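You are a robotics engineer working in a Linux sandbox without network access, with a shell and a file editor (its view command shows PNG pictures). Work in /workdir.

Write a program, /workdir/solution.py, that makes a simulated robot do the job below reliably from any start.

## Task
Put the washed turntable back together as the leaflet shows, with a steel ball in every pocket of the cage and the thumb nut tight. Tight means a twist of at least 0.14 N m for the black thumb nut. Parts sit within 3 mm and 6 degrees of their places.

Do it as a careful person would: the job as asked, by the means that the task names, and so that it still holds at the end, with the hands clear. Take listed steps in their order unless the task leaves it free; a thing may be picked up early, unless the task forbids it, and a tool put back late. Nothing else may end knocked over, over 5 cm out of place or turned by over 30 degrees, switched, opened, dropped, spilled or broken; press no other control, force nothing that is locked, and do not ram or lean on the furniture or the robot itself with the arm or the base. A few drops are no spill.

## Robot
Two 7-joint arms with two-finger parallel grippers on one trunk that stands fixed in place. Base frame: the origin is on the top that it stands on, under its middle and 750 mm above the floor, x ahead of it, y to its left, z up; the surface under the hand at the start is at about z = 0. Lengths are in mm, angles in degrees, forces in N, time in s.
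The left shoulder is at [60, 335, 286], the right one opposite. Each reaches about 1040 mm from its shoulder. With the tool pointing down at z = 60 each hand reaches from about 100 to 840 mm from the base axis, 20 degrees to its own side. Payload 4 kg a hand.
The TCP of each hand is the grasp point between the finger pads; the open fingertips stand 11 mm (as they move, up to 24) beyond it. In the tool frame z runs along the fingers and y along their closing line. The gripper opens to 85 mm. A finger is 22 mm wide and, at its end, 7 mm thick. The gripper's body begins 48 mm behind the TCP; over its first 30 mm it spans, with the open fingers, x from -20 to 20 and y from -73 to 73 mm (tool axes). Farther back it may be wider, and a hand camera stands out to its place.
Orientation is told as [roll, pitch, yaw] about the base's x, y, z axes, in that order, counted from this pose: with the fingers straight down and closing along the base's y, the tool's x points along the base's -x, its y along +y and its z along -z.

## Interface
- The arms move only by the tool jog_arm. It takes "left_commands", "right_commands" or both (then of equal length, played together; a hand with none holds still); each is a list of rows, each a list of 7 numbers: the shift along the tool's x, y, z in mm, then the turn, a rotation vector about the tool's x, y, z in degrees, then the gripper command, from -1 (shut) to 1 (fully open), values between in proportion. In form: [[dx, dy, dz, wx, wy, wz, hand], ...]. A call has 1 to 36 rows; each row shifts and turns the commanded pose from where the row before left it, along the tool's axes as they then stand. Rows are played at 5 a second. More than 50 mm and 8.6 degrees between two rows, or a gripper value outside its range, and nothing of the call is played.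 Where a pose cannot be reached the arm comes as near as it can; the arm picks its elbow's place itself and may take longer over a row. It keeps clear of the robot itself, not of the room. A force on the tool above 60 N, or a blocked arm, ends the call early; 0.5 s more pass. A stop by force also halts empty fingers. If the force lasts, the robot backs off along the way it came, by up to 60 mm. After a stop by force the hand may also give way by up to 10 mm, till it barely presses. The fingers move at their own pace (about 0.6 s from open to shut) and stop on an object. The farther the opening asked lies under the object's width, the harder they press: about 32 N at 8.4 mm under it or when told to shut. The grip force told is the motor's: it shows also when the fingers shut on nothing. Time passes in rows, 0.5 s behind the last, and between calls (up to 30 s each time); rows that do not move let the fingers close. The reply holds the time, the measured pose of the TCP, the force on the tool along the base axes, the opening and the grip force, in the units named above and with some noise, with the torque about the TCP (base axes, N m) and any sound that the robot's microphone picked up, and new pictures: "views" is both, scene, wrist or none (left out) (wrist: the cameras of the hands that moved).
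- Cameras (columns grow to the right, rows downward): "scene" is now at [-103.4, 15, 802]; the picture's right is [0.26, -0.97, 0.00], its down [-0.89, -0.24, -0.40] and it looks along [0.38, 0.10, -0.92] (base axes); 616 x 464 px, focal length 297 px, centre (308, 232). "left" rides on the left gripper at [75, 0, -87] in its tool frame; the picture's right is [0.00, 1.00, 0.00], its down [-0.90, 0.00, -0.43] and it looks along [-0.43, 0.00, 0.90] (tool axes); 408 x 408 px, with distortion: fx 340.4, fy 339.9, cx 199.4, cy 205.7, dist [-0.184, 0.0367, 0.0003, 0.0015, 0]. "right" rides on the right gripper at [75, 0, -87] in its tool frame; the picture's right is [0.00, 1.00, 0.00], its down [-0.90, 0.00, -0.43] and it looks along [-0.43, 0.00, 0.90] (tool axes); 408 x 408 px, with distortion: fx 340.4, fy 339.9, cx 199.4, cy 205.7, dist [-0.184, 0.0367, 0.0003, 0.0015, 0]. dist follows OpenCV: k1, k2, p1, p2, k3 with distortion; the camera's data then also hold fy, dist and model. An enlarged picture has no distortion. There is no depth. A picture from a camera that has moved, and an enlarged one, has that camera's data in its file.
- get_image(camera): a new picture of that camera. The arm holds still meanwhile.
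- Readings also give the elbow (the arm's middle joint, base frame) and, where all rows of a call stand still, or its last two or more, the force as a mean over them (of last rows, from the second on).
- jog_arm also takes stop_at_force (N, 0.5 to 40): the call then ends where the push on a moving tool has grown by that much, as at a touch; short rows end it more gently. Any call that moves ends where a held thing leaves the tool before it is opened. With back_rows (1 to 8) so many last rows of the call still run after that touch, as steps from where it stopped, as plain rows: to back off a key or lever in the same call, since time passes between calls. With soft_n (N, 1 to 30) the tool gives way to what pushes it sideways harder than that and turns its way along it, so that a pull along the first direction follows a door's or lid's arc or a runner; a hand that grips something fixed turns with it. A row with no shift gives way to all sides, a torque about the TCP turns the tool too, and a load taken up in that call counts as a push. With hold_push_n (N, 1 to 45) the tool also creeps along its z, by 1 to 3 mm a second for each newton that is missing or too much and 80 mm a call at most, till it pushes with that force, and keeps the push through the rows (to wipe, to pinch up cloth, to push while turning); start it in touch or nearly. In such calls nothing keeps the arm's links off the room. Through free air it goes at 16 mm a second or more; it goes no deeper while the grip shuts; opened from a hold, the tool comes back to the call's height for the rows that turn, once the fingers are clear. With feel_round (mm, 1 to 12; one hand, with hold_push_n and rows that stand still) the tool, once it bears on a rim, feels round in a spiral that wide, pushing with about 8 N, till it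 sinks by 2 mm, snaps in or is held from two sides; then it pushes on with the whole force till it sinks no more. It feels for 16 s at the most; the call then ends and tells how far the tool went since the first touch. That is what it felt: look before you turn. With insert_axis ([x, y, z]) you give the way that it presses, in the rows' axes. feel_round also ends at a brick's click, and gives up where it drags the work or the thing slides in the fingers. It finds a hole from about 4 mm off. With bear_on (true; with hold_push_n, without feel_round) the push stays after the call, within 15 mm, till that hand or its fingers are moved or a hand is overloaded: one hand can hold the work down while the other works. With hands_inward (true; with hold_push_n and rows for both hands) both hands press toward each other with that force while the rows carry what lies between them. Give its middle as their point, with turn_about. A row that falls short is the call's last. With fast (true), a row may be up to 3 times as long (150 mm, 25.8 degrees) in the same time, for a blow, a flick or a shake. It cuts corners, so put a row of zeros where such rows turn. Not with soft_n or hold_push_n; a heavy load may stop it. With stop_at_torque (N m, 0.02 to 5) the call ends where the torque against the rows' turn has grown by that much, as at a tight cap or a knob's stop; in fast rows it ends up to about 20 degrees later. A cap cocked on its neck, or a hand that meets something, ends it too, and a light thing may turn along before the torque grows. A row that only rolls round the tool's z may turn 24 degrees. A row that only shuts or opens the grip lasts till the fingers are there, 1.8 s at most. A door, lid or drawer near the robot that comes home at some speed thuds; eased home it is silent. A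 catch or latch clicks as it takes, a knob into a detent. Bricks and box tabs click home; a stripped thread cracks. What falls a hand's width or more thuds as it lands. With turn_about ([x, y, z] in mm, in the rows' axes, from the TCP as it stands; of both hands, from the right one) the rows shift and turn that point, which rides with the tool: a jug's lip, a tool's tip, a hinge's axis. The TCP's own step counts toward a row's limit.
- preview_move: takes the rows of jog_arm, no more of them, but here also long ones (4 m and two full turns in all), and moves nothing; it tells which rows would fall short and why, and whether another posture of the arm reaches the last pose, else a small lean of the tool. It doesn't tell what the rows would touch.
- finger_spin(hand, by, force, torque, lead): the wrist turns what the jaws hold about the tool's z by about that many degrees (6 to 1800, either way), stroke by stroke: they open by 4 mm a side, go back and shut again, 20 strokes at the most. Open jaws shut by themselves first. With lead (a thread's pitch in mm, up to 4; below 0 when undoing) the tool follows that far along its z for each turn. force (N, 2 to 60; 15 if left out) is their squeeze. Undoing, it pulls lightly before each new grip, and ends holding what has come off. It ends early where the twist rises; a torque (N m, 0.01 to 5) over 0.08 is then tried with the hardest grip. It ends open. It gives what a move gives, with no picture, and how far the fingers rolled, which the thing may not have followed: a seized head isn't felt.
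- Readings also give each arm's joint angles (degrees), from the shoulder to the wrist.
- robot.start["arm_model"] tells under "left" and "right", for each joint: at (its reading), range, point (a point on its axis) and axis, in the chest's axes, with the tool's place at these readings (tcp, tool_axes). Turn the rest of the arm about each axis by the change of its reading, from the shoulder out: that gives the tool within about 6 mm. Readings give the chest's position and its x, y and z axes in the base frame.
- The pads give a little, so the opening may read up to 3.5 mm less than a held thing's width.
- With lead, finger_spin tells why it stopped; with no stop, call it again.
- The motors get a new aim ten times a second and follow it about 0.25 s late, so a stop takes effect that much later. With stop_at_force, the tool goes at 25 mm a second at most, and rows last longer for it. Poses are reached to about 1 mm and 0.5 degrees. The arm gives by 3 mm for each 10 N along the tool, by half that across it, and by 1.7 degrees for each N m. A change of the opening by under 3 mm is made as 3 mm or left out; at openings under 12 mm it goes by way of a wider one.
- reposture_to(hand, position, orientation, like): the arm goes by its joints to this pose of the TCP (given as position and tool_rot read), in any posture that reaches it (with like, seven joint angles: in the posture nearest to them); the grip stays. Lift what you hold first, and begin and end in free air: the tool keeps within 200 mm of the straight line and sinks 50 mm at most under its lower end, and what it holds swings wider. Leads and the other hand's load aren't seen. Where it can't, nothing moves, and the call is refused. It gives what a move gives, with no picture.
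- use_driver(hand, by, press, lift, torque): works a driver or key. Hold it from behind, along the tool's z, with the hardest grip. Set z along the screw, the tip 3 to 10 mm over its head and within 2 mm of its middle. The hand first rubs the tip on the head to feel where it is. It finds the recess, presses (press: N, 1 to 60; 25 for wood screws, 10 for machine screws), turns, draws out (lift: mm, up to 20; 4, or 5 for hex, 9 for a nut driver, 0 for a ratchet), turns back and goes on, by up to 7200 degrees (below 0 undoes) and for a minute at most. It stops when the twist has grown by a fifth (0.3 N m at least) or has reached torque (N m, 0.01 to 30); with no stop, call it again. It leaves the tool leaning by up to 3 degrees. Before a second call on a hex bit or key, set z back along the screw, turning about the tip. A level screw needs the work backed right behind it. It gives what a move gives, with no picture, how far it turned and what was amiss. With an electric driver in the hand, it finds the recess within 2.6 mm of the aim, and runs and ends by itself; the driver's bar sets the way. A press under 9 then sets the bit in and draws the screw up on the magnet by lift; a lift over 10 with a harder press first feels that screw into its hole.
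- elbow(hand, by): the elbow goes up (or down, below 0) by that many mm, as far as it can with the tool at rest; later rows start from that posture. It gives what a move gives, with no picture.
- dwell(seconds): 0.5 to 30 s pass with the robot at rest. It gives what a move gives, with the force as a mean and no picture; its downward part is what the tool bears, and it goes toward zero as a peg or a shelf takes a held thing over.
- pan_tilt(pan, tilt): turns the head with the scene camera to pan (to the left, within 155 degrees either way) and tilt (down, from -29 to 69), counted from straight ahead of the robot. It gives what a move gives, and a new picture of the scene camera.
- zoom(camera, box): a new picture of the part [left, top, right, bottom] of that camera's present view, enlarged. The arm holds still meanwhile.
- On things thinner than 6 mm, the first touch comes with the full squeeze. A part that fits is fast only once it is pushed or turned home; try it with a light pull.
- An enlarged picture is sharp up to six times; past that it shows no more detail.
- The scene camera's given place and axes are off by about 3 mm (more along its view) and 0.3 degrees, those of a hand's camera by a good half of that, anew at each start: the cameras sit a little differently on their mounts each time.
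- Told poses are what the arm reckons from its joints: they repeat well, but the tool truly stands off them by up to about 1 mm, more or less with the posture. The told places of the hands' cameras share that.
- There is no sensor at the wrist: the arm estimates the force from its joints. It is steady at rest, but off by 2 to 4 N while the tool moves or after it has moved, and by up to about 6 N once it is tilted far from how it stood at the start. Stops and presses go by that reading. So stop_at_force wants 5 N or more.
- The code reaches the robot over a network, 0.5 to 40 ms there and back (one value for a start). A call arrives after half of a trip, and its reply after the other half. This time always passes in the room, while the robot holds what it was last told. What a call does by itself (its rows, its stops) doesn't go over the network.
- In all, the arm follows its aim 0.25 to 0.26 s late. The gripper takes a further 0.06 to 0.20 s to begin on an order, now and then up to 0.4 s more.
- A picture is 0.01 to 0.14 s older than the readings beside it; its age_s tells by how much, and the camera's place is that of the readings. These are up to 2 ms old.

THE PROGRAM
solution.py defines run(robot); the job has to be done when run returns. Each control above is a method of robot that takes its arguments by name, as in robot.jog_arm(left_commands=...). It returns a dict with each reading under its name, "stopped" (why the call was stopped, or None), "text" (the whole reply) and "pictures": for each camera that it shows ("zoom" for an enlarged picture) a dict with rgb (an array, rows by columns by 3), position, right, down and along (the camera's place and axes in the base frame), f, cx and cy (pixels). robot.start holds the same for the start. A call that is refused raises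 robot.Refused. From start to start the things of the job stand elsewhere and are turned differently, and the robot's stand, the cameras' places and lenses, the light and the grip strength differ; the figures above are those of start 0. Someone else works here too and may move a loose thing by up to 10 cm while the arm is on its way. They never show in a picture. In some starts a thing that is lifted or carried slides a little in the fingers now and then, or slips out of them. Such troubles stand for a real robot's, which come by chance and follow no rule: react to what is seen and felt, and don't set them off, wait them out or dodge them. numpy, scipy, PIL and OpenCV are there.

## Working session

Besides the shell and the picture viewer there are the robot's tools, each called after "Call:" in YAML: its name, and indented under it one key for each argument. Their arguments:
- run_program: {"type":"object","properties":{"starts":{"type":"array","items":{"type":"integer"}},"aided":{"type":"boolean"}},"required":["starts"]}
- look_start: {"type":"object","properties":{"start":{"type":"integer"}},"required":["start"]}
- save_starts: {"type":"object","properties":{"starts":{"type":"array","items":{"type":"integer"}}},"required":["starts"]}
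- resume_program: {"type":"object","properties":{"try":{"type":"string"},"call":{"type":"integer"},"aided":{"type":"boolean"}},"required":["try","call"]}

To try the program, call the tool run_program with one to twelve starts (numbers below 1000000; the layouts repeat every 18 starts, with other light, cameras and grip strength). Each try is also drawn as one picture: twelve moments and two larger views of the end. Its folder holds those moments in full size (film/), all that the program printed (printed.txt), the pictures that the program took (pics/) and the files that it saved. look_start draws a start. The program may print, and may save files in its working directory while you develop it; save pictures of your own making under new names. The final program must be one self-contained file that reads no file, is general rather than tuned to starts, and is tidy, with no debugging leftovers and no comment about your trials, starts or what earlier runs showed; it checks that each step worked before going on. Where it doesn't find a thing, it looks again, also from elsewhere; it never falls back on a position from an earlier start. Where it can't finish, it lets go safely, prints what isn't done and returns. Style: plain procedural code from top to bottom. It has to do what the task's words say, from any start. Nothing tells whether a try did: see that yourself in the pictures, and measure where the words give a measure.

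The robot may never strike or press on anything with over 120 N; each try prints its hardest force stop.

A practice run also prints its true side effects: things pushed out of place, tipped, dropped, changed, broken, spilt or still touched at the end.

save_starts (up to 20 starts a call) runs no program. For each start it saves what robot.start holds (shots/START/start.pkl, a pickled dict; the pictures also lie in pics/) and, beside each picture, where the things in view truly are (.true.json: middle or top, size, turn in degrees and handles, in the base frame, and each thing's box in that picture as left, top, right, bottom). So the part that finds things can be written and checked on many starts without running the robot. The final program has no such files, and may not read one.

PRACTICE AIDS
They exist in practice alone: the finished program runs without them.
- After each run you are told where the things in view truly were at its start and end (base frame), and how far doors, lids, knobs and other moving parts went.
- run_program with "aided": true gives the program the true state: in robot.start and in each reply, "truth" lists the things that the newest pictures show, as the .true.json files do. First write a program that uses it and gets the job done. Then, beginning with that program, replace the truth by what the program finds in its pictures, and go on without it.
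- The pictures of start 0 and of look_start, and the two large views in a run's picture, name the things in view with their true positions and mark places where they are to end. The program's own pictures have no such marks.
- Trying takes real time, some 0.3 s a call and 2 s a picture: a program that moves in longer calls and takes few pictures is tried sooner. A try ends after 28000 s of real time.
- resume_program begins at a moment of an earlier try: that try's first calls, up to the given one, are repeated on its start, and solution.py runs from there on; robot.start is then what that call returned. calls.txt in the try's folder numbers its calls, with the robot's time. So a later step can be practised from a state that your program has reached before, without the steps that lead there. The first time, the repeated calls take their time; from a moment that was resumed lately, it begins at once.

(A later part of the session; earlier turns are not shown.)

```bash
cd /workdir && cat dev/p4.py
```

```text
# ---------------------------------------------------------------- moving the arms

SIDE = {"left": 1, "right": -1}
FINGERS_DOWN = np.diag([-1.0, 1.0, -1.0])
PARKING = {"left": ((300, 600, 380), 60), "right": ((330, -380, 380), -45)}
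USUAL_JOINTS = [-20, 25, -55, 90, 20, 80, 145]
TO_WRIST = 308  # from the TCP back to the joint that bends the hand

job = SimpleNamespace()


class Setback(Exception):
    """A step did not work out; another attempt may."""


class Unfinished(Exception):
    """The job cannot be done."""


def command(control, **arguments):
    reply = getattr(job.robot, control)(**arguments)
    job.readings.update(reply)
    return reply


def other_hand(hand):
    return "left" if hand == "right" else "right"


def finger_gap(hand):
    return job.readings[hand + "_finger_gap"]


def tool_pose(hand):
    axes = Rotation.from_euler("xyz", job.readings[hand + "_tool_rot"], degrees=True).as_matrix()
    return pose(job.readings[hand + "_position"], axes @ FINGERS_DOWN)


def tool_axes(yaw, lean=(0, 0, 0)):
    return turn(lean) @ turn(yaw * UP) @ FINGERS_DOWN


def level_axes(yaw, slope=0):
    """The tool on its side with one finger over the other, pointing to the left at yaw 0."""
    return turn(yaw * UP) @ turn([90 - slope, 0, 0]) @ FINGERS_DOWN


def lean_and_yaw(hand, frame):
    """A tool's lean as a rotation vector, then its yaw, counted within the turn that this wrist has."""
    lean = swing(-UP, frame[:3, 2])
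    yaw, middle = turn_of(lean.T @ frame[:3, :3] @ FINGERS_DOWN)[2], 110 * SIDE[hand]
    return np.r_[turn_of(lean), (yaw - middle + 180) % 360 - 180 + middle]


def poses_along(hand, waypoints, step, degrees=8):
    """The tool's poses on straight lines through the waypoints, in steps no longer than those given."""
    poses = waypoints[:1]
    for a, b in zip(waypoints, waypoints[1:]):
        start, end = (np.r_[frame[:3, 3], lean_and_yaw(hand, frame)] for frame in (a, b))
        change = end - start
        count = max(1, np.linalg.norm(change[:3]) / step, (np.linalg.norm(change[3:6]) + abs(change[6])) / degrees)
        for between in np.linspace(start, end, int(np.ceil(count)) + 1)[1:]:
            poses.append(pose(between[:3], tool_axes(between[6], between[3:6])))
    return poses


def rows_of(hand, poses):
    steps = [np.linalg.inv(a) @ b for a, b in zip(poses, poses[1:])]
    return [np.r_[s[:3, 3], turn_of(s[:3, :3]), job.opening[hand] / 42.5 - 1].tolist() for s in steps]


def play(hand, rows, **options):
    """Play rows of any number; tells why they were stopped, or None."""
    for first in range(0, len(rows), 36):
        reply = command("jog_arm", **{hand + "_commands": rows[first:first + 36]}, **options)
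        if reply["stopped"]:
            return reply["stopped"]
    return None


def distance_to(hand, target):
    return float(np.linalg.norm(tool_pose(hand)[:3, 3] - target[:3, 3]))


def move(hand, *waypoints, step=30):
    """Move through free air."""
    stopped = play(hand, rows_of(hand, poses_along(hand, [tool_pose(hand), *waypoints], step)))
    if stopped:
        raise Setback(f"the {hand} arm was stopped: {stopped}")
    if distance_to(hand, waypoints[-1]) > 20:
        raise Setback(f"the {hand} arm fell short of its aim")


def settle(hand, target):
    """Move to a pose close by, as exactly as the arm can."""
    for _ in range(4):
        astray = np.linalg.norm(turn_of(tool_pose(hand)[:3, :3] @ target[:3, :3].T))
        if distance_to(hand, target) < 0.6 and astray < 0.5:
            return
        move(hand, target, step=12)


def feel_to(hand, target, force=7, step=3):
    """Move gently until the target or a touch; tells how much of the way is left."""
    way = unit(target[:3, 3] - tool_pose(hand)[:3, 3])
    play(hand, rows_of(hand, poses_along(hand, [tool_pose(hand), target], step, 2)), stop_at_force=force)
    return float((target[:3, 3] - tool_pose(hand)[:3, 3]) @ way)


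def set_fingers(hand, opening):
    job.opening[hand] = float(np.clip(opening, 0, 85))
    play(hand, rows_of(hand, [np.eye(4)] * 3))


def drawn_back(tool, distance):
    return shifted(tool, -distance * tool[:3, 2])


def known_parts():
    """Every part whose place is known, except the one in hand, as (kind, pose)."""
    foot = [] if job.foot is None else [("foot", job.foot)]
    return foot + [(kind, job.foot @ frame) for kind, frame in job.fitted] + job.loose


def rise_to_pass(hand, tool):
    """How far a pose has to be raised to pass over all things. Loads are kept low, so that they can't fall far."""
    probes = [(drawn_back(tool, back)[:3, 3], 75, 80) for back in (70, 160, 250, 330)]  # place, radius, headroom
    if job.held and job.held.hand == hand:
        probes.append(((tool @ job.held.frame)[:3, 3], max(radius_of(job.held.kind), 20) + 10, 14))
        rise = 0
    else:
        probes.append((tool[:3, 3], 90, 55))
        rise = max(0, 130 - tool[2, 3])
    for place, radius, headroom in probes:
        rise = max(rise, BOARD_TOP + 4 + headroom - place[2])
        for kind, frame in known_parts():
            for r, _, top in SOLIDS[kind]:
                away = np.linalg.norm(place[:2] - frame[:2, 3]) - r - radius
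                rise = max(rise, frame[2, 3] + top + headroom - max(away, 0) - place[2])
    if job.leaflet is not None:
        x, y, z = apply(np.linalg.inv(job.leaflet) @ tool, gripper_points(job.opening[hand])).T
        rise = max(rise, np.max((np.minimum(1.74 * x + 15, 280) - z) * (np.abs(y) < 220)))
    return rise


def in_reach(hand, waypoints):
    poses = poses_along(hand, [tool_pose(hand), *waypoints], 100, 30)
    poses = [poses[i] for i in np.unique(np.linspace(0, len(poses) - 1, 30).round().astype(int))]
    reply = job.robot.preview_move(**{hand + "_commands": rows_of(hand, poses)})
    return "fall short" not in reply["text"]


def route_to(hand, target, *beyond):
    """Waypoints over everything in between to a target, if the arm reaches it and those beyond it."""
    start = tool_pose(hand)
    middle = pose([390, 60 * SIDE[hand], (start[2, 3] + target[2, 3]) / 2], start[:3, :3])
    for corners in ([start, target], [start, middle, target]):
        route = [shifted(tool, rise_to_pass(hand, tool) * UP) for tool in poses_along(hand, corners, 29)] + [target]
        if in_reach(hand, route + list(beyond)):
            return route
    return None


def repose(hand, target):
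    """Swing the arm by its joints into its usual posture, at a pose high over the table."""
    move(hand, shifted(tool_pose(hand), max(0, 300 - tool_pose(hand)[2, 3]) * UP))
    angles = Rotation.from_matrix(target[:3, :3] @ FINGERS_DOWN).as_euler("xyz", degrees=True)
    command("reposture_to", hand=hand, position=target[:3, 3].tolist(), orientation=angles.tolist(),
            like=USUAL_JOINTS)


def travel(hand, target):
    route = route_to(hand, target)
    if route is None:
        raise Setback(f"the {hand} hand finds no way to its aim")
    move(hand, *route, step=15 if job.held else 30)


def in_usual_posture(hand):
    """Whether neither shoulder nor wrist is flipped, and the wrist is not wound up by a turn."""
    joints = job.readings[hand + "_joint angles"]
    return min(joints[1], joints[5], joints[6] + SIDE[hand] * lean_and_yaw(hand, tool_pose(hand))[3]) > 0


def park(hand):
    """Take a hand out of the head's view and out of the other hand's way, its arm in the usual posture."""
    position, yaw = PARKING[hand]
    target = pose(position, tool_axes(yaw))
    if distance_to(hand, target) > 15 and job.readings[hand + "_joint angles"][1] > 0:
        route = route_to(hand, target)
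        if route:
            move(hand, *route, step=45)
    if distance_to(hand, target) > 15 or not in_usual_posture(hand):
        repose(hand, target)


# ---------------------------------------------------------------- looking

def moved_camera(picture, change):
    axes = {axis: change[:3, :3] @ picture[axis] for axis in ("right", "down", "along")}
    return dict(picture, position=apply(change, picture["position"]), **axes)


def corrected(picture, error):
    """A hand's picture with its camera where it truly sits; `error` is counted in the tool's axes."""
    return moved_camera(picture, picture["tool"] @ nudged(np.eye(4), error) @ np.linalg.inv(picture["tool"]))


def hand_picture(hand, point, radius):
    """An enlarged picture from a hand's camera of `radius` mm around a point."""
    lens = moved_camera(job.lens[hand], tool_pose(hand))
    size = np.array(lens["rgb"].shape[1::-1])
    reach = np.clip(radius * pixels_per_mm(lens, point), size / 12, size / 2)
    middle = np.clip(project(lens, point), reach, size - reach)
    box = np.r_[middle - reach, middle + reach].astype(int).tolist()
    picture = command("zoom", camera=hand, box=box)["pictures"]["zoom"]
    return corrected(dict(picture, tool=tool_pose(hand), gap=finger_gap(hand)), job.camera_error[hand])


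def head_picture():
    """The table from the head's camera, four times enlarged by piecing zoomed pictures together."""
    whole = command("pan_tilt", pan=10, tilt=62)["pictures"]["scene"]
    size = np.array(whole["rgb"].shape[1::-1])
    tile = size // 4
    corners = project(whole, [(x, y, 0) for x in TABLE_AREA[:, 0] for y in TABLE_AREA[:, 1]])
    low, high = np.maximum(corners.min(0), 0), np.minimum(corners.max(0), size)
    counts = np.ceil((high - low - 12) / (tile - 12)).astype(int)
    large = resized(whole, 4)
    for left, top in product(*(np.linspace(low[i], high[i] - tile[i], counts[i]).astype(int) for i in (0, 1))):
        box = np.r_[left, top, left + tile[0], top + tile[1]].tolist()
        piece = command("zoom", camera="scene", box=box)["pictures"]["zoom"]["rgb"]
        coarse = large["rgb"][4 * top:4 * top + size[1], 4 * left:4 * left + size[0]]
        coarse[:] = np.clip(piece * np.median((coarse + 1.0) / (piece + 1.0), axis=(0, 1)), 0, 255)
    return moved_camera(large, pose(job.head_error))


def still_loose(kind):
    """How many parts of a kind are neither fitted nor in hand."""
    taken = [k for k, _ in job.fitted] + ([job.held.kind] if job.held else [])
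    return (6 if kind == "ball" else 1) - taken.count(kind)


def off_board(points):
    """How far points lie beside the board; below zero over it."""
    return (np.abs(apply(np.linalg.inv(job.board), points)[..., :2]) - OUTLINES["board"][2][:2]).max(-1)


def levels_under(frame):
    """The heights that may bear a part seen in this pose: the top of another part, or else table and board."""
    tops = [other[2, 3] + top for kind, other in known_parts() for radius, _, top in SOLIDS[kind]
            if radius > 40 and apart(frame, other) < radius and other[2, 3] + top < frame[2, 3] + 4]
    return (max(tops),) if tops else GROUND


def at_rest(kind, frame, eye):
    """A flat part slid along the line of sight to the nearest place where board or table can bear it."""
    if tilt_of(frame) > 1 or levels_under(frame) != GROUND:
        return frame
    sight = top_of(kind, frame) - eye
    places = [shifted(frame, sight * (level - frame[2, 3]) / sight[2]) for level in GROUND]
    borne = [p for p in places if (off_board(p[:3, 3]) < 0.6 * radius_of(kind)) == (p[2, 3] > 1)]
    return min(borne or places, key=lambda place: abs(place[2, 3] - frame[2, 3]))


def was_mistaken(kind, frame):
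    """Whether a closer look has found no such part at this place."""
    return any(kind == k and apart(frame, wrong) < 5 for k, wrong in job.mistaken)


def survey():
    """Find the foot and all loose parts anew, and the first time the board and the leaflet as well."""
    for hand in SIDE:
        park(hand)
    picture = head_picture()
    if job.board is None:
        board, support = find_outline(picture, "board", np.r_[TABLE_AREA.mean(0), 0])
        if support < 0.4:
            raise Setback("the board is not in sight")
        job.head_error = -board[2, 3] * UP
        picture, job.board = moved_camera(picture, pose(job.head_error)), shifted(board, job.head_error)
        job.leaflet = find_outline(picture, "leaflet", apply(job.board, [200, 0, 0]))[0]
    for frame, _ in find_parts(picture, "foot", []):
        frame = at_rest("foot", pose(frame[:3, 3]), picture["position"])
        if job.foot is None or apart(frame, job.foot) > 5:
            job.foot = frame
    if job.foot is None:
        job.foot = pose(search("foot")[:3, 3])
    job.loose = []
    for kind in ("plate", "hub", "cage", "nut", "collar", "ball"):
        if still_loose(kind):
            found = find_parts(picture, kind, known_parts(), job.leaflet, count=still_loose(kind) + len(job.mistaken))
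            if kind == "plate" and not found:
                found = find_tipped_plate(picture, known_parts())
            found = [at_rest(kind, frame, picture["position"]) for frame, _ in found]
            job.loose += [(kind, frame) for frame in found if not was_mistaken(kind, frame)][:still_loose(kind)]


def search(kind):
    """Look with the hands' cameras for a part that the head does not see: on the others, then all over the table."""
    spots = [(frame[:3, 3] + top * UP, radius, (frame[2, 3] + top,))
             for other, frame in known_parts() for radius, _, top in SOLIDS[other] if radius > 40]
    spots += [(np.array([x, y, BOARD_TOP]), 130, GROUND) for y, x in product(range(-340, 600, 170), (460, 290, 120))]
    for spot, radius, levels in spots:
        try:
            hand = hover(spot, 20, 170, SIDE)
        except Setback:
            continue
        picture = hand_picture(hand, spot, 1.6 * radius)
        for frame, _ in find_parts(picture, kind, known_parts(), job.leaflet, (spot, radius), 3, levels):
            if not was_mistaken(kind, frame):
                return at_rest(kind, frame, picture["position"])
    raise Unfinished(f"no {kind} can be found")


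def camera_error_from(views):
    """A hand camera's error, and the foot's place, that make views of the foot from all sides agree."""
    level = job.foot[2, 3]
    seen = [visible_edges(dict(picture, mask=gripper_mask(picture)), "foot", frame, []) for picture, frame in views]

    def misfit(unknown):
        edges = model_edges("foot", pose([*unknown[6:], level]), None)[:, 0]
        across = [((project(corrected(picture, unknown[:6]), edges) - pixels) * normals).sum(1)[shown]
                  for (picture, _), (pixels, normals, shown) in zip(views, seen)]
        return np.concatenate(across + [unknown[:6] / [2, 2, 2, 0.2, 0.2, 0.2]])

    best = least_squares(misfit, np.r_[np.zeros(6), views[0][1][:2, 3]])
    if np.percentile(np.abs(best.fun), 90) > 2.5:
        raise Setback("the views of the foot disagree")
    return best.x[:6], pose([*best.x[6:], level])


def calibrate(hand):
    """Find how a hand's camera sits on its mount by looking at the foot from four sides."""
    park(other_hand(hand))
    job.camera_error[hand], views = np.zeros(6), []
    for yaw, height, aside in ((225, 150, -25), (150, 210, 30), (75, 150, 25), (0, 190, -25)):
        axes = tool_axes(yaw * SIDE[hand])
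        travel(hand, pose(job.foot[:3, 3] + axes @ [15, aside, -height], axes))
        picture = hand_picture(hand, job.foot[:3, 3] + 15 * UP, 100)
        frame, support = fit_part([picture], "foot", [job.foot], 16, (20, 20, 20, 5, 5, 0.01))
        if support < 0.7:
            raise Setback("the foot is not where it was")
        views.append((picture, frame))
    job.camera_error[hand], job.foot = camera_error_from(views)


def calibrate_cameras():
    """Calibrate both hands' cameras, then shift all that the head has seen so that it agrees with them."""
    seen = job.foot
    for hand in SIDE:
        calibrate(hand)
    shift = (job.foot - seen)[:3, 3] * [1, 1, 0]
    job.head_error = job.head_error + shift
    job.board, job.leaflet = shifted(job.board, shift), shifted(job.leaflet, shift)
    job.loose = [(kind, shifted(frame, shift)) for kind, frame in job.loose]


# ---------------------------------------------------------------- choosing a grasp

# Where a part is gripped: its width there, the height of that place, and how far the fingertips pass it.
GRIPS = {"cage": (22, 10.5, 3.2), "ball": (16, 8, 6), "hub": (44, 15, 6), "collar": (23.8, 4, 2.5),
         "nut": (28.4, 7, 4.5), "plate": (10, 49, 26)}
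FINGER_ROOM, PINCH_OPENING = 13, 40


def clearance(points, parts):
    """Roughly how far points stay from table, board, leaflet, robot and parts; sure heights count more."""
    rooms = [8 * points[:, 2], np.maximum(off_board(points) + 1, 8 * (points[:, 2] - BOARD_TOP))]
    x, y, z = apply(np.linalg.inv(job.leaflet), points).T
    rooms.append(np.max([0.5 * z - 0.87 * x, np.abs(y) - 212, z - 270], 0))
    rooms += [np.linalg.norm(points[:, :2] - column, axis=1) - 60 for column in ((0, 0), (60, 335), (60, -335))]
    for kind, frame in parts:
        x, y, z = apply(np.linalg.inv(frame), points).T
        rooms += [np.max([np.hypot(x, y) - r, bottom - z, 2 * (z - top)], 0) for r, bottom, top in SOLIDS[kind]]
    return float(np.min(rooms))


def strain(hand, tool):
    """How awkward a pose is for an arm: by its stretch, its wrist's turn and how far it reaches across."""
    stretch = np.linalg.norm(drawn_back(tool, TO_WRIST)[:3, 3] - [60, 335 * SIDE[hand], 286])
    if not 255 < stretch < 725:
        return np.inf
    yaw = lean_and_yaw(hand, tool)[3] * SIDE[hand]
    across = max(0, -tool[1, 3] * SIDE[hand] - 80)
    return max(0, abs(stretch - 470) - 170) / 6 + abs(yaw - 40) / 45 + max(0, -15 - yaw) / 5 + across / 25


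def grasps_of(kind, frame):
    """Ways to grip a part across its axis, as (cost, tool pose)."""
    width, height, depth = GRIPS[kind]
    middle, upright = apply(frame, height * UP), swing(UP, frame[:3, 2])
    offsets = (0, -5, 5) if kind == "ball" else (0,)
    for yaw, lean, offset in product(range(0, 360, 15), (0, -12, 12, -24, 24, -36, 36), offsets):
        axes = upright @ tool_axes(yaw) @ turn([0, lean, 0])
        corner = 11 * np.sin(np.radians(abs(lean)))
        for shallower in {corner} if kind in ("cage", "hub") else {0, corner / 2, corner, 2.5}:
            if shallower < depth + 0.5:
                tool = pose(middle + axes @ [offset, 0, depth - shallower - finger_reach(width)], axes)
                yield abs(lean) / 3 + tilt_of(tool) / 4 + abs(offset) + 3 * shallower, tool


def times_failed(hand, tool):
    """How often much the same choice was part of an attempt that failed."""
    return sum(hand == h and apart(tool, t) < 40 and np.abs(tool - t)[:3, :3].max() < 0.4 for h, t in job.failed)


def choose(options, gaps, parts, way=lambda tool: [tool]):
    """Of (cost, hand, tool pose) options, the cheapest with room to spare whose whole way is in reach."""
    points = np.concatenate([gripper_points(gap) for gap in gaps])
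    queue = [(cost + strain(hand, tool), i, False) for i, (cost, hand, tool) in enumerate(options)]
    heapq.heapify(queue)
    previews = 0
    while queue and queue[0][0] < np.inf and previews < 40:
        cost, i, weighed = heapq.heappop(queue)
        _, hand, tool = options[i]
        if not weighed:
            room = clearance(apply(tool, points), parts)
            if room > 0:
                heapq.heappush(queue, (cost + max(0, 12 - room) ** 2 / 4 + 4 * times_failed(hand, tool), i, True))
            continue
        previews += 1
        park(other_hand(hand))
        if route_to(hand, *way(tool)):
            job.chosen.append((hand, tool))
            return hand, tool
    raise Setback("no hand can get there")


def turning_cost(hand, tool):
    return np.linalg.norm(lean_and_yaw(hand, tool) - lean_and_yaw(hand, tool_pose(hand))) / 10


def hover(point, beyond, height, hands, yaws=range(0, 360, 30)):
    """Take one of the hands `height` over a point and `beyond` past it as its camera looks; tells which."""
    tools = [pose(point + tool_axes(yaw) @ [-beyond, 0, -height], tool_axes(yaw)) for yaw in yaws]
    options = [(turning_cost(hand, tool) / 2 + distance_to(hand, tool) / 100, hand, tool)
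               for hand, tool in product(hands, tools)]
    hand, target = choose(options, [85], [])
    job.opening[hand] = 85.0
    travel(hand, target)
    return hand


def choose_grasp(kind, frame, present=None):
    """A hand and its pose for gripping a part; a hand that is present rather stays and keeps its turn."""
    def extra(hand, tool):
        return turning_cost(hand, tool) if hand == present else 30 if present else 3 * (hand == "left")

    options = [(cost + extra(hand, tool), hand, tool) for cost, tool in grasps_of(kind, frame) for hand in SIDE]
    near = [part for part in known_parts() if apart(part[1], frame) < 260]
    gaps = GRIPS[kind][0], GRIPS[kind][0] + FINGER_ROOM
    return choose(options, gaps, near, lambda tool: [drawn_back(tool, 45), tool])
```

```bash
cd /workdir && cat dev/p5.py
```

```text
# ---------------------------------------------------------------- picking a part up

def locate(kind):
    """The pose of a loose part of this kind, which from now on no longer counts as an obstacle."""
    if kind not in dict(job.loose):
        survey()
    for i, (listed, frame) in enumerate(job.loose):
        if listed == kind:
            return job.loose.pop(i)[1]
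    return search(kind)


def look_closely(hand, grasp, kind, expected):
    """Measure a loose part from two places, the second one close over a first idea of the grasp."""
    places = product((0, 30, -30, -60), (60, -60, 30, -30, 0), (110, 80, 55))
    options = [((abs(x) + 60 - abs(y) + 110 - rise) / 6, hand, shifted(grasp, grasp[:3, :2] @ [x, y] + rise * UP))
               for x, y, rise in places]
    job.opening[hand] = 85.0
    travel(hand, choose(options, [85], known_parts())[1])
    first = hand_picture(hand, top_of(kind, expected), radius_of(kind) + 35)
    levels = levels_under(expected)
    found = find_parts(first, kind, known_parts(), near=(expected[:3, 3], 30), levels=levels)
    if not found:
        job.mistaken.append((kind, expected))
        raise Setback(f"the {kind} is not where it was")
    frame = at_rest(kind, found[0][0], first["position"])
    job.opening[hand] = GRIPS[kind][0] + FINGER_ROOM
    travel(hand, drawn_back(shifted(grasp, (frame - expected)[:3, 3] * [1, 1, 0]), 30 + radius_of(kind)))
    second = hand_picture(hand, top_of(kind, frame), radius_of(kind) + 12)
    frame, support = fit_lying([first, second], kind, top_of(kind, frame), levels, known_parts())
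    if support < 0.55:
        raise Setback(f"the {kind} is not where it was")
    return at_rest(kind, frame, second["position"])


def held_part():
    return job.held.kind, tool_pose(job.held.hand) @ job.held.frame


def let_go():
    """Open the fingers a little and draw them clear of the part."""
    hand, kind, job.held = job.held.hand, job.held.kind, None
    set_fingers(hand, PINCH_OPENING if kind == "plate" else max(finger_gap(hand), GRIPS[kind][0]) + 7)
    tool = tool_pose(hand)
    move(hand, drawn_back(tool, 65) if kind == "plate" else shifted(tool, 25 * UP), step=8)


def still_held():
    return -4.5 < finger_gap(job.held.hand) - GRIPS[job.held.kind][0] < 2.5


def check_grip():
    if not still_held():
        raise Setback(f"the {job.held.kind} is not in the fingers")


def measure_in_hand():
    """See how the part sits in the fingers now; it may have slid or swung since it was gripped."""
    check_grip()
    kind, expected = held_part()
    picture = hand_picture(job.held.hand, top_of(kind, expected), radius_of(kind) + 12)
    model, tilt = ("held ball", 0.01) if kind == "ball" else (kind, 4)
    spread = (2, 2, 2, tilt, tilt, 20 if kind == "cage" else 0.01)
    frame, support = fit_part([picture], model, [expected], 4, spread)
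    if support < 0.7:
        tool, pivot = picture["tool"], apply(job.held.frame, GRIPS[kind][1] * UP)
        guesses = [tool @ pose(pivot + slid * UP, turn([0, swung, 0])) @ pose(-pivot) @ job.held.frame
                   for slid in (0, 3, 6) for swung in ([0] if kind == "ball" else range(-30, 31, 10))]
        frame, support = fit_part([picture], model, guesses, 7, spread)
    if support > 0.6:
        job.held.frame = np.linalg.inv(picture["tool"]) @ frame


def pick(kind):
    """Take up a loose part of this kind and lift it a little; tells with which hand."""
    frame, width = locate(kind), GRIPS[kind][0]
    hand, grasp = choose_grasp(kind, pose([*frame[:2, 3], max(frame[2, 3], BOARD_TOP)]))
    for _ in SIDE:  # seen closely, the part may turn out to suit the other hand
        frame = look_closely(hand, grasp, kind, frame)
        present, (hand, grasp) = hand, choose_grasp(kind, frame, hand)
        if hand == present:
            break
    job.opening[hand] = width + FINGER_ROOM
    if turning_cost(hand, grasp) > 2 or distance_to(hand, grasp) > 110:
        travel(hand, drawn_back(grasp, 40))
    settle(hand, drawn_back(grasp, 22))
    if feel_to(hand, grasp) > 2.5:
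        move(hand, drawn_back(grasp, 45))
        raise Setback(f"the fingers met something on their way to the {kind}")
    set_fingers(hand, width - 9)
    in_hand = np.linalg.inv(tool_pose(hand)) @ frame
    in_hand[1, 3] -= apply(in_hand, GRIPS[kind][1] * UP)[1]
    job.held = SimpleNamespace(hand=hand, kind=kind, frame=in_hand, taken_at=tool_pose(hand))
    check_grip()
    move(hand, shifted(tool_pose(hand), 18 * UP), step=6)
    measure_in_hand()
    return hand


def put_back():
    """Set the held part down where it was taken or, if the arm cannot get there, straight below."""
    hand, place = job.held.hand, job.held.taken_at
    if still_held():
        route = route_to(hand, shifted(place, (45 if job.held.kind == "plate" else 20) * UP), place)
        if route:
            move(hand, *route)
        feel_to(hand, place if route else shifted(tool_pose(hand), -held_part()[1][2, 3] * UP))
        if route and job.held.kind == "plate":  # it lands on its socket's edge and sinks level as the grip opens
            set_fingers(hand, PINCH_OPENING)
            feel_to(hand, place)
    let_go()


# ---------------------------------------------------------------- checking what is on the foot

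ORDER = ["cage"] + 6 * ["ball"] + ["hub", "collar", "nut", "plate"]
# The height of each part's underside over the foot's once it is in its place.
SEATS = {"cage": 26, "ball": 26, "hub": 42, "collar": 66, "nut": 74.6, "plate": 48}
THREAD_START, THREAD_PITCH = 82.2, 1.25
LEAST_TWIST = 0.17  # N m, with a margin for the reading's noise


def on_spindle(height):
    return job.foot[:3, 3] + height * UP


def in_the_way(of):
    """The parts that may hide something of another one."""
    return [part for part in known_parts() + ([held_part()] if job.held else []) if part[0] != of]


def fit_foot(hand):
    """The foot's pose near its known place and the edge support, seen past whatever a hand holds."""
    picture = hand_picture(hand, on_spindle(15), 100)
    return fit_part([picture], "foot", [job.foot], 6, (6, 6, 0.3, 0.1, 0.1, 0.01), in_the_way("foot"))


def measure_foot(hand):
    frame, support = fit_foot(hand)
    if support < 0.5:
        raise Setback("the foot is not where it was")
    job.foot = pose([*frame[:2, 3], job.foot[2, 3]])


def pockets():
    return pockets_of(job.foot @ job.fitted[0][1])


def measure_cage(hand):
    """Measure how the cage lies on the foot; gives the picture, or None if it does not lie there."""
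    picture = hand_picture(hand, on_spindle(SEATS["cage"] + 6), 55)
    guesses = [pose(on_spindle(SEATS["cage"]), turn(spin * UP)) for spin in range(0, 60, 6)]
    frame, support = fit_part([picture], "cage", guesses, 2, (1, 1, 2, 1, 1, 20), in_the_way("cage"))
    yellow = np.percentile(yellowness(picture, shifted(frame, 6 * UP), [18, 21, 43]), 75) > 0.35
    if support < 0.6 or not yellow or np.linalg.norm(frame[:3, 3] - on_spindle(SEATS["cage"])) > 3:
        return None
    job.fitted[:1] = [("cage", pose([*(frame - job.foot)[:2, 3], SEATS["cage"]], turn(turn_of(frame[:3, :3]) * UP)))]
    return picture


def height_on_spindle(hand, kind):
    """The height over the foot's underside at which a part is seen in its place on the spindle, or None."""
    lowest, highest = SEATS[kind] - 2.8, (THREAD_START if kind == "nut" else SEATS[kind]) + 2.8
    picture = hand_picture(hand, on_spindle(SEATS[kind] + RIMS[kind][0][1]), radius_of(kind) + 14)
    guesses = [pose(on_spindle(height)) for height in np.arange(SEATS[kind], highest, 2)]
    frame, support = fit_part([picture], kind, guesses, 0, (0.5, 0.5, 3, 1, 1, 0.01), in_the_way(kind))
    height = frame[2, 3] - job.foot[2, 3]
    seated = support > 0.6 and apart(frame, job.foot) < 2.5 and tilt_of(frame) < 4 and lowest < height < highest
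    return height if seated else None


def watch_from_above():
    """Take the left hand high over the foot, where its camera sees the whole of the plate."""
    if not job.held:
        park("right")
    for yaw in (210, 180, 240, 150, 0, 30):
        route = route_to("left", pose(on_spindle(300) + 95 * tool_axes(yaw)[:, 0], tool_axes(yaw)))
        if route:
            job.opening["left"] = 85.0
            return move("left", *route)
    raise Setback("the left hand cannot get over the foot")


def inspect(hands):
    """Look at the foot and note whether the part that is due is in its place."""
    kind = ORDER[len(job.fitted)]
    if kind == "plate":
        hand = "left"
        if apart(tool_pose(hand), job.foot) > 120:
            watch_from_above()
    else:
        hand = hover(on_spindle(0), *((45, 165) if kind in ("cage", "ball") else (0, 150)), hands)
        measure_foot(hand)
    if kind in ("cage", "ball"):
        picture = measure_cage(hand)
        if picture:
            job.fitted[1:] = [("ball", pose(p - job.foot[:3, 3])) for p in pockets() if pocket_filled(picture, p)]
        elif kind == "ball":
            raise Setback("the cage is not seen on the foot")
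    else:
        height = height_on_spindle(hand, kind)
        if height is not None:
            job.fitted.append((kind, pose(height * UP)))


# ---------------------------------------------------------------- cage, balls, hub, collar and nut

def tool_for(point, axes):
    """The tool's pose, turned about as given, that stands the held part upright on a point."""
    axes = swing(axes @ job.held.frame[:3, 2], UP) @ axes
    return pose(point - axes @ job.held.frame[:3, 3], axes)


def press_home(hand, seat, slack):
    """Lower the held part to within `slack` of its seat; where it lands on a rim, feel round for the way in."""
    left = feel_to(hand, seat, force=8, step=2)
    if left > slack:
        check_grip()
        play(hand, rows_of(hand, [np.eye(4)] * 3), hold_push_n=8, feel_round=3,
             insert_axis=(-tool_pose(hand)[2, :3]).tolist())
        left = feel_to(hand, shifted(tool_pose(hand), (seat - tool_pose(hand))[2, 3] * UP), force=12, step=2)
    if left > slack:
        raise Setback(f"the {job.held.kind} does not go down to its seat")


def slide_on(kind):
    """Slide the held part down the spindle: the nut to where its thread starts, the others to their seats."""
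    hand, height = job.held.hand, THREAD_START if kind == "nut" else SEATS[kind]
    tools = [tool_for(on_spindle(SPINDLE_HEIGHT + 14), tool_axes(yaw)) for yaw in range(0, 360, 20)]
    over = choose([(turning_cost(hand, tool) / 5, hand, tool) for tool in tools], [GRIPS[kind][0]], [])[1]
    travel(hand, over)
    measure_in_hand()
    measure_foot(hand)
    settle(hand, tool_for(on_spindle(SPINDLE_HEIGHT + 4), over[:3, :3]))
    press_home(hand, tool_for(on_spindle(height - 0.5), over[:3, :3]), 3.5)
    let_go()


def tools_at(pocket):
    """The two poses that hold the ball in a pocket, the fingers along the ring of pockets and just over the cage."""
    outward = np.degrees(np.arctan2(*(pocket - job.foot[:3, 3])[1::-1]))
    tips = np.r_[job.held.frame[:2, 3], finger_reach(GRIPS["ball"][0])]
    return [pose(pocket + 7.5 * UP - tool_axes(yaw) @ tips, tool_axes(yaw)) for yaw in (outward, outward + 180)]


def drop_in_pocket():
    """Lower the held ball into an empty pocket."""
    hand, balls = job.held.hand, [frame[:3, 3] + job.foot[:3, 3] for _, frame in job.fitted[1:]]
    empty = [pocket for pocket in pockets() if all(np.linalg.norm(pocket - ball) > 14 for ball in balls)]
    options = [(0, hand, tool) for pocket in empty for tool in tools_at(pocket)]
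    target = choose(options, [GRIPS["ball"][0]], [], lambda tool: [drawn_back(tool, 72), tool])[1]
    travel(hand, drawn_back(target, 72))
    measure_in_hand()
    measure_foot(hand)
    if not measure_cage(hand):
        raise Setback("the cage is not seen on the foot")
    pocket = min(pockets(), key=lambda p: apart(pose(p), target))
    target = min(tools_at(pocket), key=lambda tool: turning_cost(hand, tool))
    move(hand, drawn_back(target, 60), drawn_back(target, 18), step=12)
    settle(hand, drawn_back(target, 15))
    if feel_to(hand, target) > 3:
        raise Setback("the ball does not go down into the pocket")
    let_go()


def over_nut(hand):
    """Put the open fingers around the nut, the tool on the spindle's axis."""
    width, middle, depth = GRIPS["nut"]
    height = job.fitted[-1][1][2, 3]
    around = pose(on_spindle(height + middle - depth + finger_reach(width)), tool_axes(80 * SIDE[hand]))
    job.opening[hand] = width + FINGER_ROOM
    travel(hand, drawn_back(around, 30))
    measure_foot(hand)
    around[:2, 3] = job.foot[:2, 3]
    settle(hand, drawn_back(around, 16))
    if feel_to(hand, around) > 3:
        raise Setback("the fingers met something on their way to the nut")


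def off_nut(hand):
    set_fingers(hand, GRIPS["nut"][0] + FINGER_ROOM)
    move(hand, shifted(tool_pose(hand), 35 * UP), step=10)


def twist_of_roll(hand):
    """Roll the tool on by a few small steps in the tightening way; gives the mean twist of the later ones."""
    twists = []
    for _ in range(9):
        play(hand, rows_of(hand, [np.eye(4)] + [pose(axes=turn(2 * UP))] * 3))
        twists.append(job.readings[hand + "_ft_torque"][2])
    return float(np.mean(twists[3:]))


def spin_nut(hand, **how):
    """Turn the nut in strokes, leave it, and unwind the wrist; tells why the strokes were stopped, or None."""
    over_nut(hand)
    before = job.readings[hand + "_joint angles"][6]
    stopped = command("finger_spin", hand=hand, **how)["stopped"]
    off_nut(hand)
    wound = (job.readings[hand + "_joint angles"][6] - before) * SIDE[hand]
    play(hand, rows_of(hand, [pose(axes=turn(-roll * UP)) for roll in np.linspace(0, wound, 15)]))
    return stopped


def run_nut_down(hand):
    """Spin the nut until it meets resistance, looking between spins how far down it has come."""
    for _ in range(6):
        stopped = spin_nut(hand, by=1200, lead=THREAD_PITCH, torque=0.2, force=15)
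        job.fitted.pop()
        inspect([hand])
        kind, frame = job.fitted[-1]
        if kind != "nut":
            raise Setback("the nut is not on the spindle")
        if stopped and "twist" in stopped:
            if frame[2, 3] < SEATS["nut"] + 2:
                return
            spin_nut(hand, by=-270, lead=-THREAD_PITCH, force=30)
    raise Setback("the nut does not run down its thread")


def tighten():
    """Run the nut down, then turn it on with the hardest grip and measure the twist against an idle roll."""
    hand = hover(on_spindle(0), 0, 150, SIDE)
    run_nut_down(hand)
    over_nut(hand)
    idle = twist_of_roll(hand)
    set_fingers(hand, 0)
    job.twist = twist_of_roll(hand) - idle
    off_nut(hand)
    if job.twist < LEAST_TWIST:
        raise Setback("the nut is not tight")


# ---------------------------------------------------------------- the plate

def pinch(yaw, slope):
    """The tool's pose, in the plate's own frame, with one finger over the rim and one under it."""
    _, height, depth = GRIPS["plate"]
    axes, middle = level_axes(yaw, slope), height * UP - (radius_of("plate") - depth) * heading(yaw + 90)
    return pose(middle - (finger_reach(PINCH_OPENING) - depth) * axes[:, 2], axes)


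def lifted_level(tool):
    yaw = np.degrees(np.arctan2(tool[1, 2], tool[0, 2])) - 90
    return pose([*tool[:2, 3], max(160, tool[2, 3] + 55)], level_axes(yaw))


def arm_room(tool):
    """How far the arm behind a level tool stays from the nut, even if the forearm rises only gently over it."""
    wrist = drawn_back(tool, TO_WRIST)[:3, 3]
    forearm = unit((job.foot[:3, 3] - wrist) * [1, 1, 0]) + 0.58 * UP
    arm = np.r_[np.linspace(tool[:3, 3], wrist, 16), np.linspace(wrist, wrist + 200 * forearm, 12)]
    return np.linalg.norm(arm - on_spindle(SPINDLE_HEIGHT), axis=1).min() - 65


def pick_plate():
    """Pinch the plate's rim with the right hand, sloping just enough to clear the board, and lift it level."""
    def way(tool):
        yaw = lean_and_yaw("right", np.linalg.inv(frame) @ tool)[3]
        lookout = frame @ shifted(drawn_back(pinch(yaw, 19), 63), 90 * UP)
        return [lookout, drawn_back(tool, 65), tool, lifted_level(tool)]

    frame, options = locate("plate"), []
    if apart(frame, job.foot) > 170:  # the camera that will guide the plate sees the foot while nothing hides it
        watch_from_above()
        measure_foot("left")
    for yaw, slope in product(range(-180, 66, 5), (0, 8, 16, 19, 22, 28)):
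        tool = frame @ pinch(yaw, slope)
        room = min(arm_room(step) for step in way(tool))
        if room > 12:
            options.append((2 * slope + abs(yaw + 25) / 5 + max(0, 30 - room), "right", tool))
    hand, grasp = choose(options, [PINCH_OPENING], known_parts(), way)
    job.opening[hand] = PINCH_OPENING
    travel(hand, way(grasp)[0])
    picture = hand_picture(hand, top_of("plate", frame), 115)
    rise, tilt = (8, 4) if tilt_of(frame) > 1 else (1, 0.3)
    seen, support = fit_part([picture], "plate", [frame], 12, (10, 10, rise, tilt, tilt, 0.01), known_parts())
    if support < 0.6:
        raise Setback("the plate is not where it was")
    grasp = seen @ np.linalg.inv(frame) @ grasp
    if feel_to(hand, drawn_back(grasp, 65), step=5) > 4:
        raise Setback("the hand met something beside the plate")
    settle(hand, drawn_back(grasp, 56))
    if feel_to(hand, grasp) > 8:
        move(hand, drawn_back(grasp, 65), step=8)
        raise Setback("the fingers met something on their way to the plate")
    set_fingers(hand, 0)
    job.held = SimpleNamespace(hand=hand, kind="plate", frame=np.linalg.inv(pinch(0, 0)), taken_at=grasp)
    if finger_gap(hand) < 6:
        raise Setback("the plate is not in the fingers")
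    move(hand, *poses_along(hand, [tool_pose(hand), lifted_level(grasp)], 6, 2)[1:])
    check_grip()
    return hand


def put_plate_on():
    """Lower the plate's socket over the nut and the hub's boss, while the left hand's camera watches."""
    hand = job.held.hand
    tools = [tool_for(on_spindle(SEATS["plate"]), level_axes(yaw)) for yaw in range(-30, 46, 5)]
    options = [(abs(lean_and_yaw(hand, tool)[3] - 10) / 5, hand, tool) for tool in tools]
    axes = choose(options, [GRIPS["plate"][0]], [], lambda tool: [shifted(tool, 54 * UP), tool])[1][:3, :3]
    travel(hand, tool_for(on_spindle(SPINDLE_HEIGHT + 14), axes))
    watch_from_above()
    for height in (SPINDLE_HEIGHT + 8, SPINDLE_HEIGHT + 4):
        check_grip()
        picture = hand_picture("left", top_of(*held_part()), 115)
        frame, support = fit_part([picture], "plate", [held_part()[1]], 20, (10, 10, 3, 3, 3, 0.01))
        if support < 0.5:
            raise Setback("the plate is not seen in the hand")
        job.held.frame = np.linalg.inv(tool_pose(hand)) @ frame
        settle(hand, tool_for(on_spindle(height), axes))
    if fit_foot("left")[1] < 0.5:
        raise Setback("the foot is not under the plate")
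    press_home(hand, tool_for(on_spindle(SEATS["plate"] - 1), axes), 5)
    let_go()


# ---------------------------------------------------------------- the whole job

MOST_SETBACKS = 8  # for any one part


def begin(robot):
    job.robot, job.readings = robot, dict(robot.start)
    job.opening = {hand: 85.0 for hand in SIDE}
    job.lens = {hand: moved_camera(robot.start["pictures"][hand], np.linalg.inv(tool_pose(hand))) for hand in SIDE}
    job.camera_error, job.head_error = {hand: np.zeros(6) for hand in SIDE}, np.zeros(3)
    job.foot = job.board = job.leaflet = job.held = None
    job.fitted, job.loose, job.mistaken, job.chosen, job.failed = [], [], [], [], []
    job.calibrated, job.unsure, job.twist = False, True, 0.0


def take_stock():
    """At the start and after a setback: empty the hands, then see what lies about and what is on the foot."""
    if job.held:
        put_back()
    survey()
    if job.calibrated:
        inspect(SIDE)
    else:
        calibrate_cameras()
    job.calibrated, job.unsure = True, False


def next_step():
    """Fit the part that is due and see that it is in its place; before the plate, tighten the nut."""
    count = len(job.fitted)
    kind = ORDER[count]
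    if kind == "plate" and job.twist < LEAST_TWIST:
        return tighten()
    if kind == "plate":
        hand = pick_plate()
        put_plate_on()
    elif kind == "ball":
        hand = pick(kind)
        drop_in_pocket()
    else:
        hand = pick(kind)
        slide_on(kind)
    inspect([hand])
    if len(job.fitted) <= count:
        raise Setback(f"the {kind} is not in its place")
    job.chosen, job.failed = [], []


def assemble():
    setbacks = [0] * len(ORDER)
    while len(job.fitted) < len(ORDER):
        count = len(job.fitted)
        try:
            if job.unsure:
                take_stock()
            else:
                next_step()
        except (Setback, job.robot.Refused) as reason:
            print("Setback:", reason)
            job.failed, job.chosen, job.unsure = job.failed + job.chosen, [], True
            setbacks[count] += 1
            if setbacks[count] >= MOST_SETBACKS:
                raise Unfinished("too many attempts have failed") from reason


def stand_clear():
    """Set down what is still in hand and take both hands away."""
    for _ in range(3):
        try:
            if job.held:
                put_back()
            for hand in SIDE:
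                park(hand)
            return
        except (Setback, job.robot.Refused) as reason:
            print("Setback:", reason)


def run(robot):
    begin(robot)
    try:
        assemble()
        print(f"The turntable is together; the nut took a twist of {job.twist:.2f} N m.")
    except Unfinished as reason:
        steps = [f"fit the {kind}" for kind in ORDER[len(job.fitted):]]
        if job.twist < LEAST_TWIST:
            steps.insert(-1, "tighten the nut")
        print(f"Stopped, as {reason}. Not done: {', '.join(steps)}.")
    stand_clear()
```

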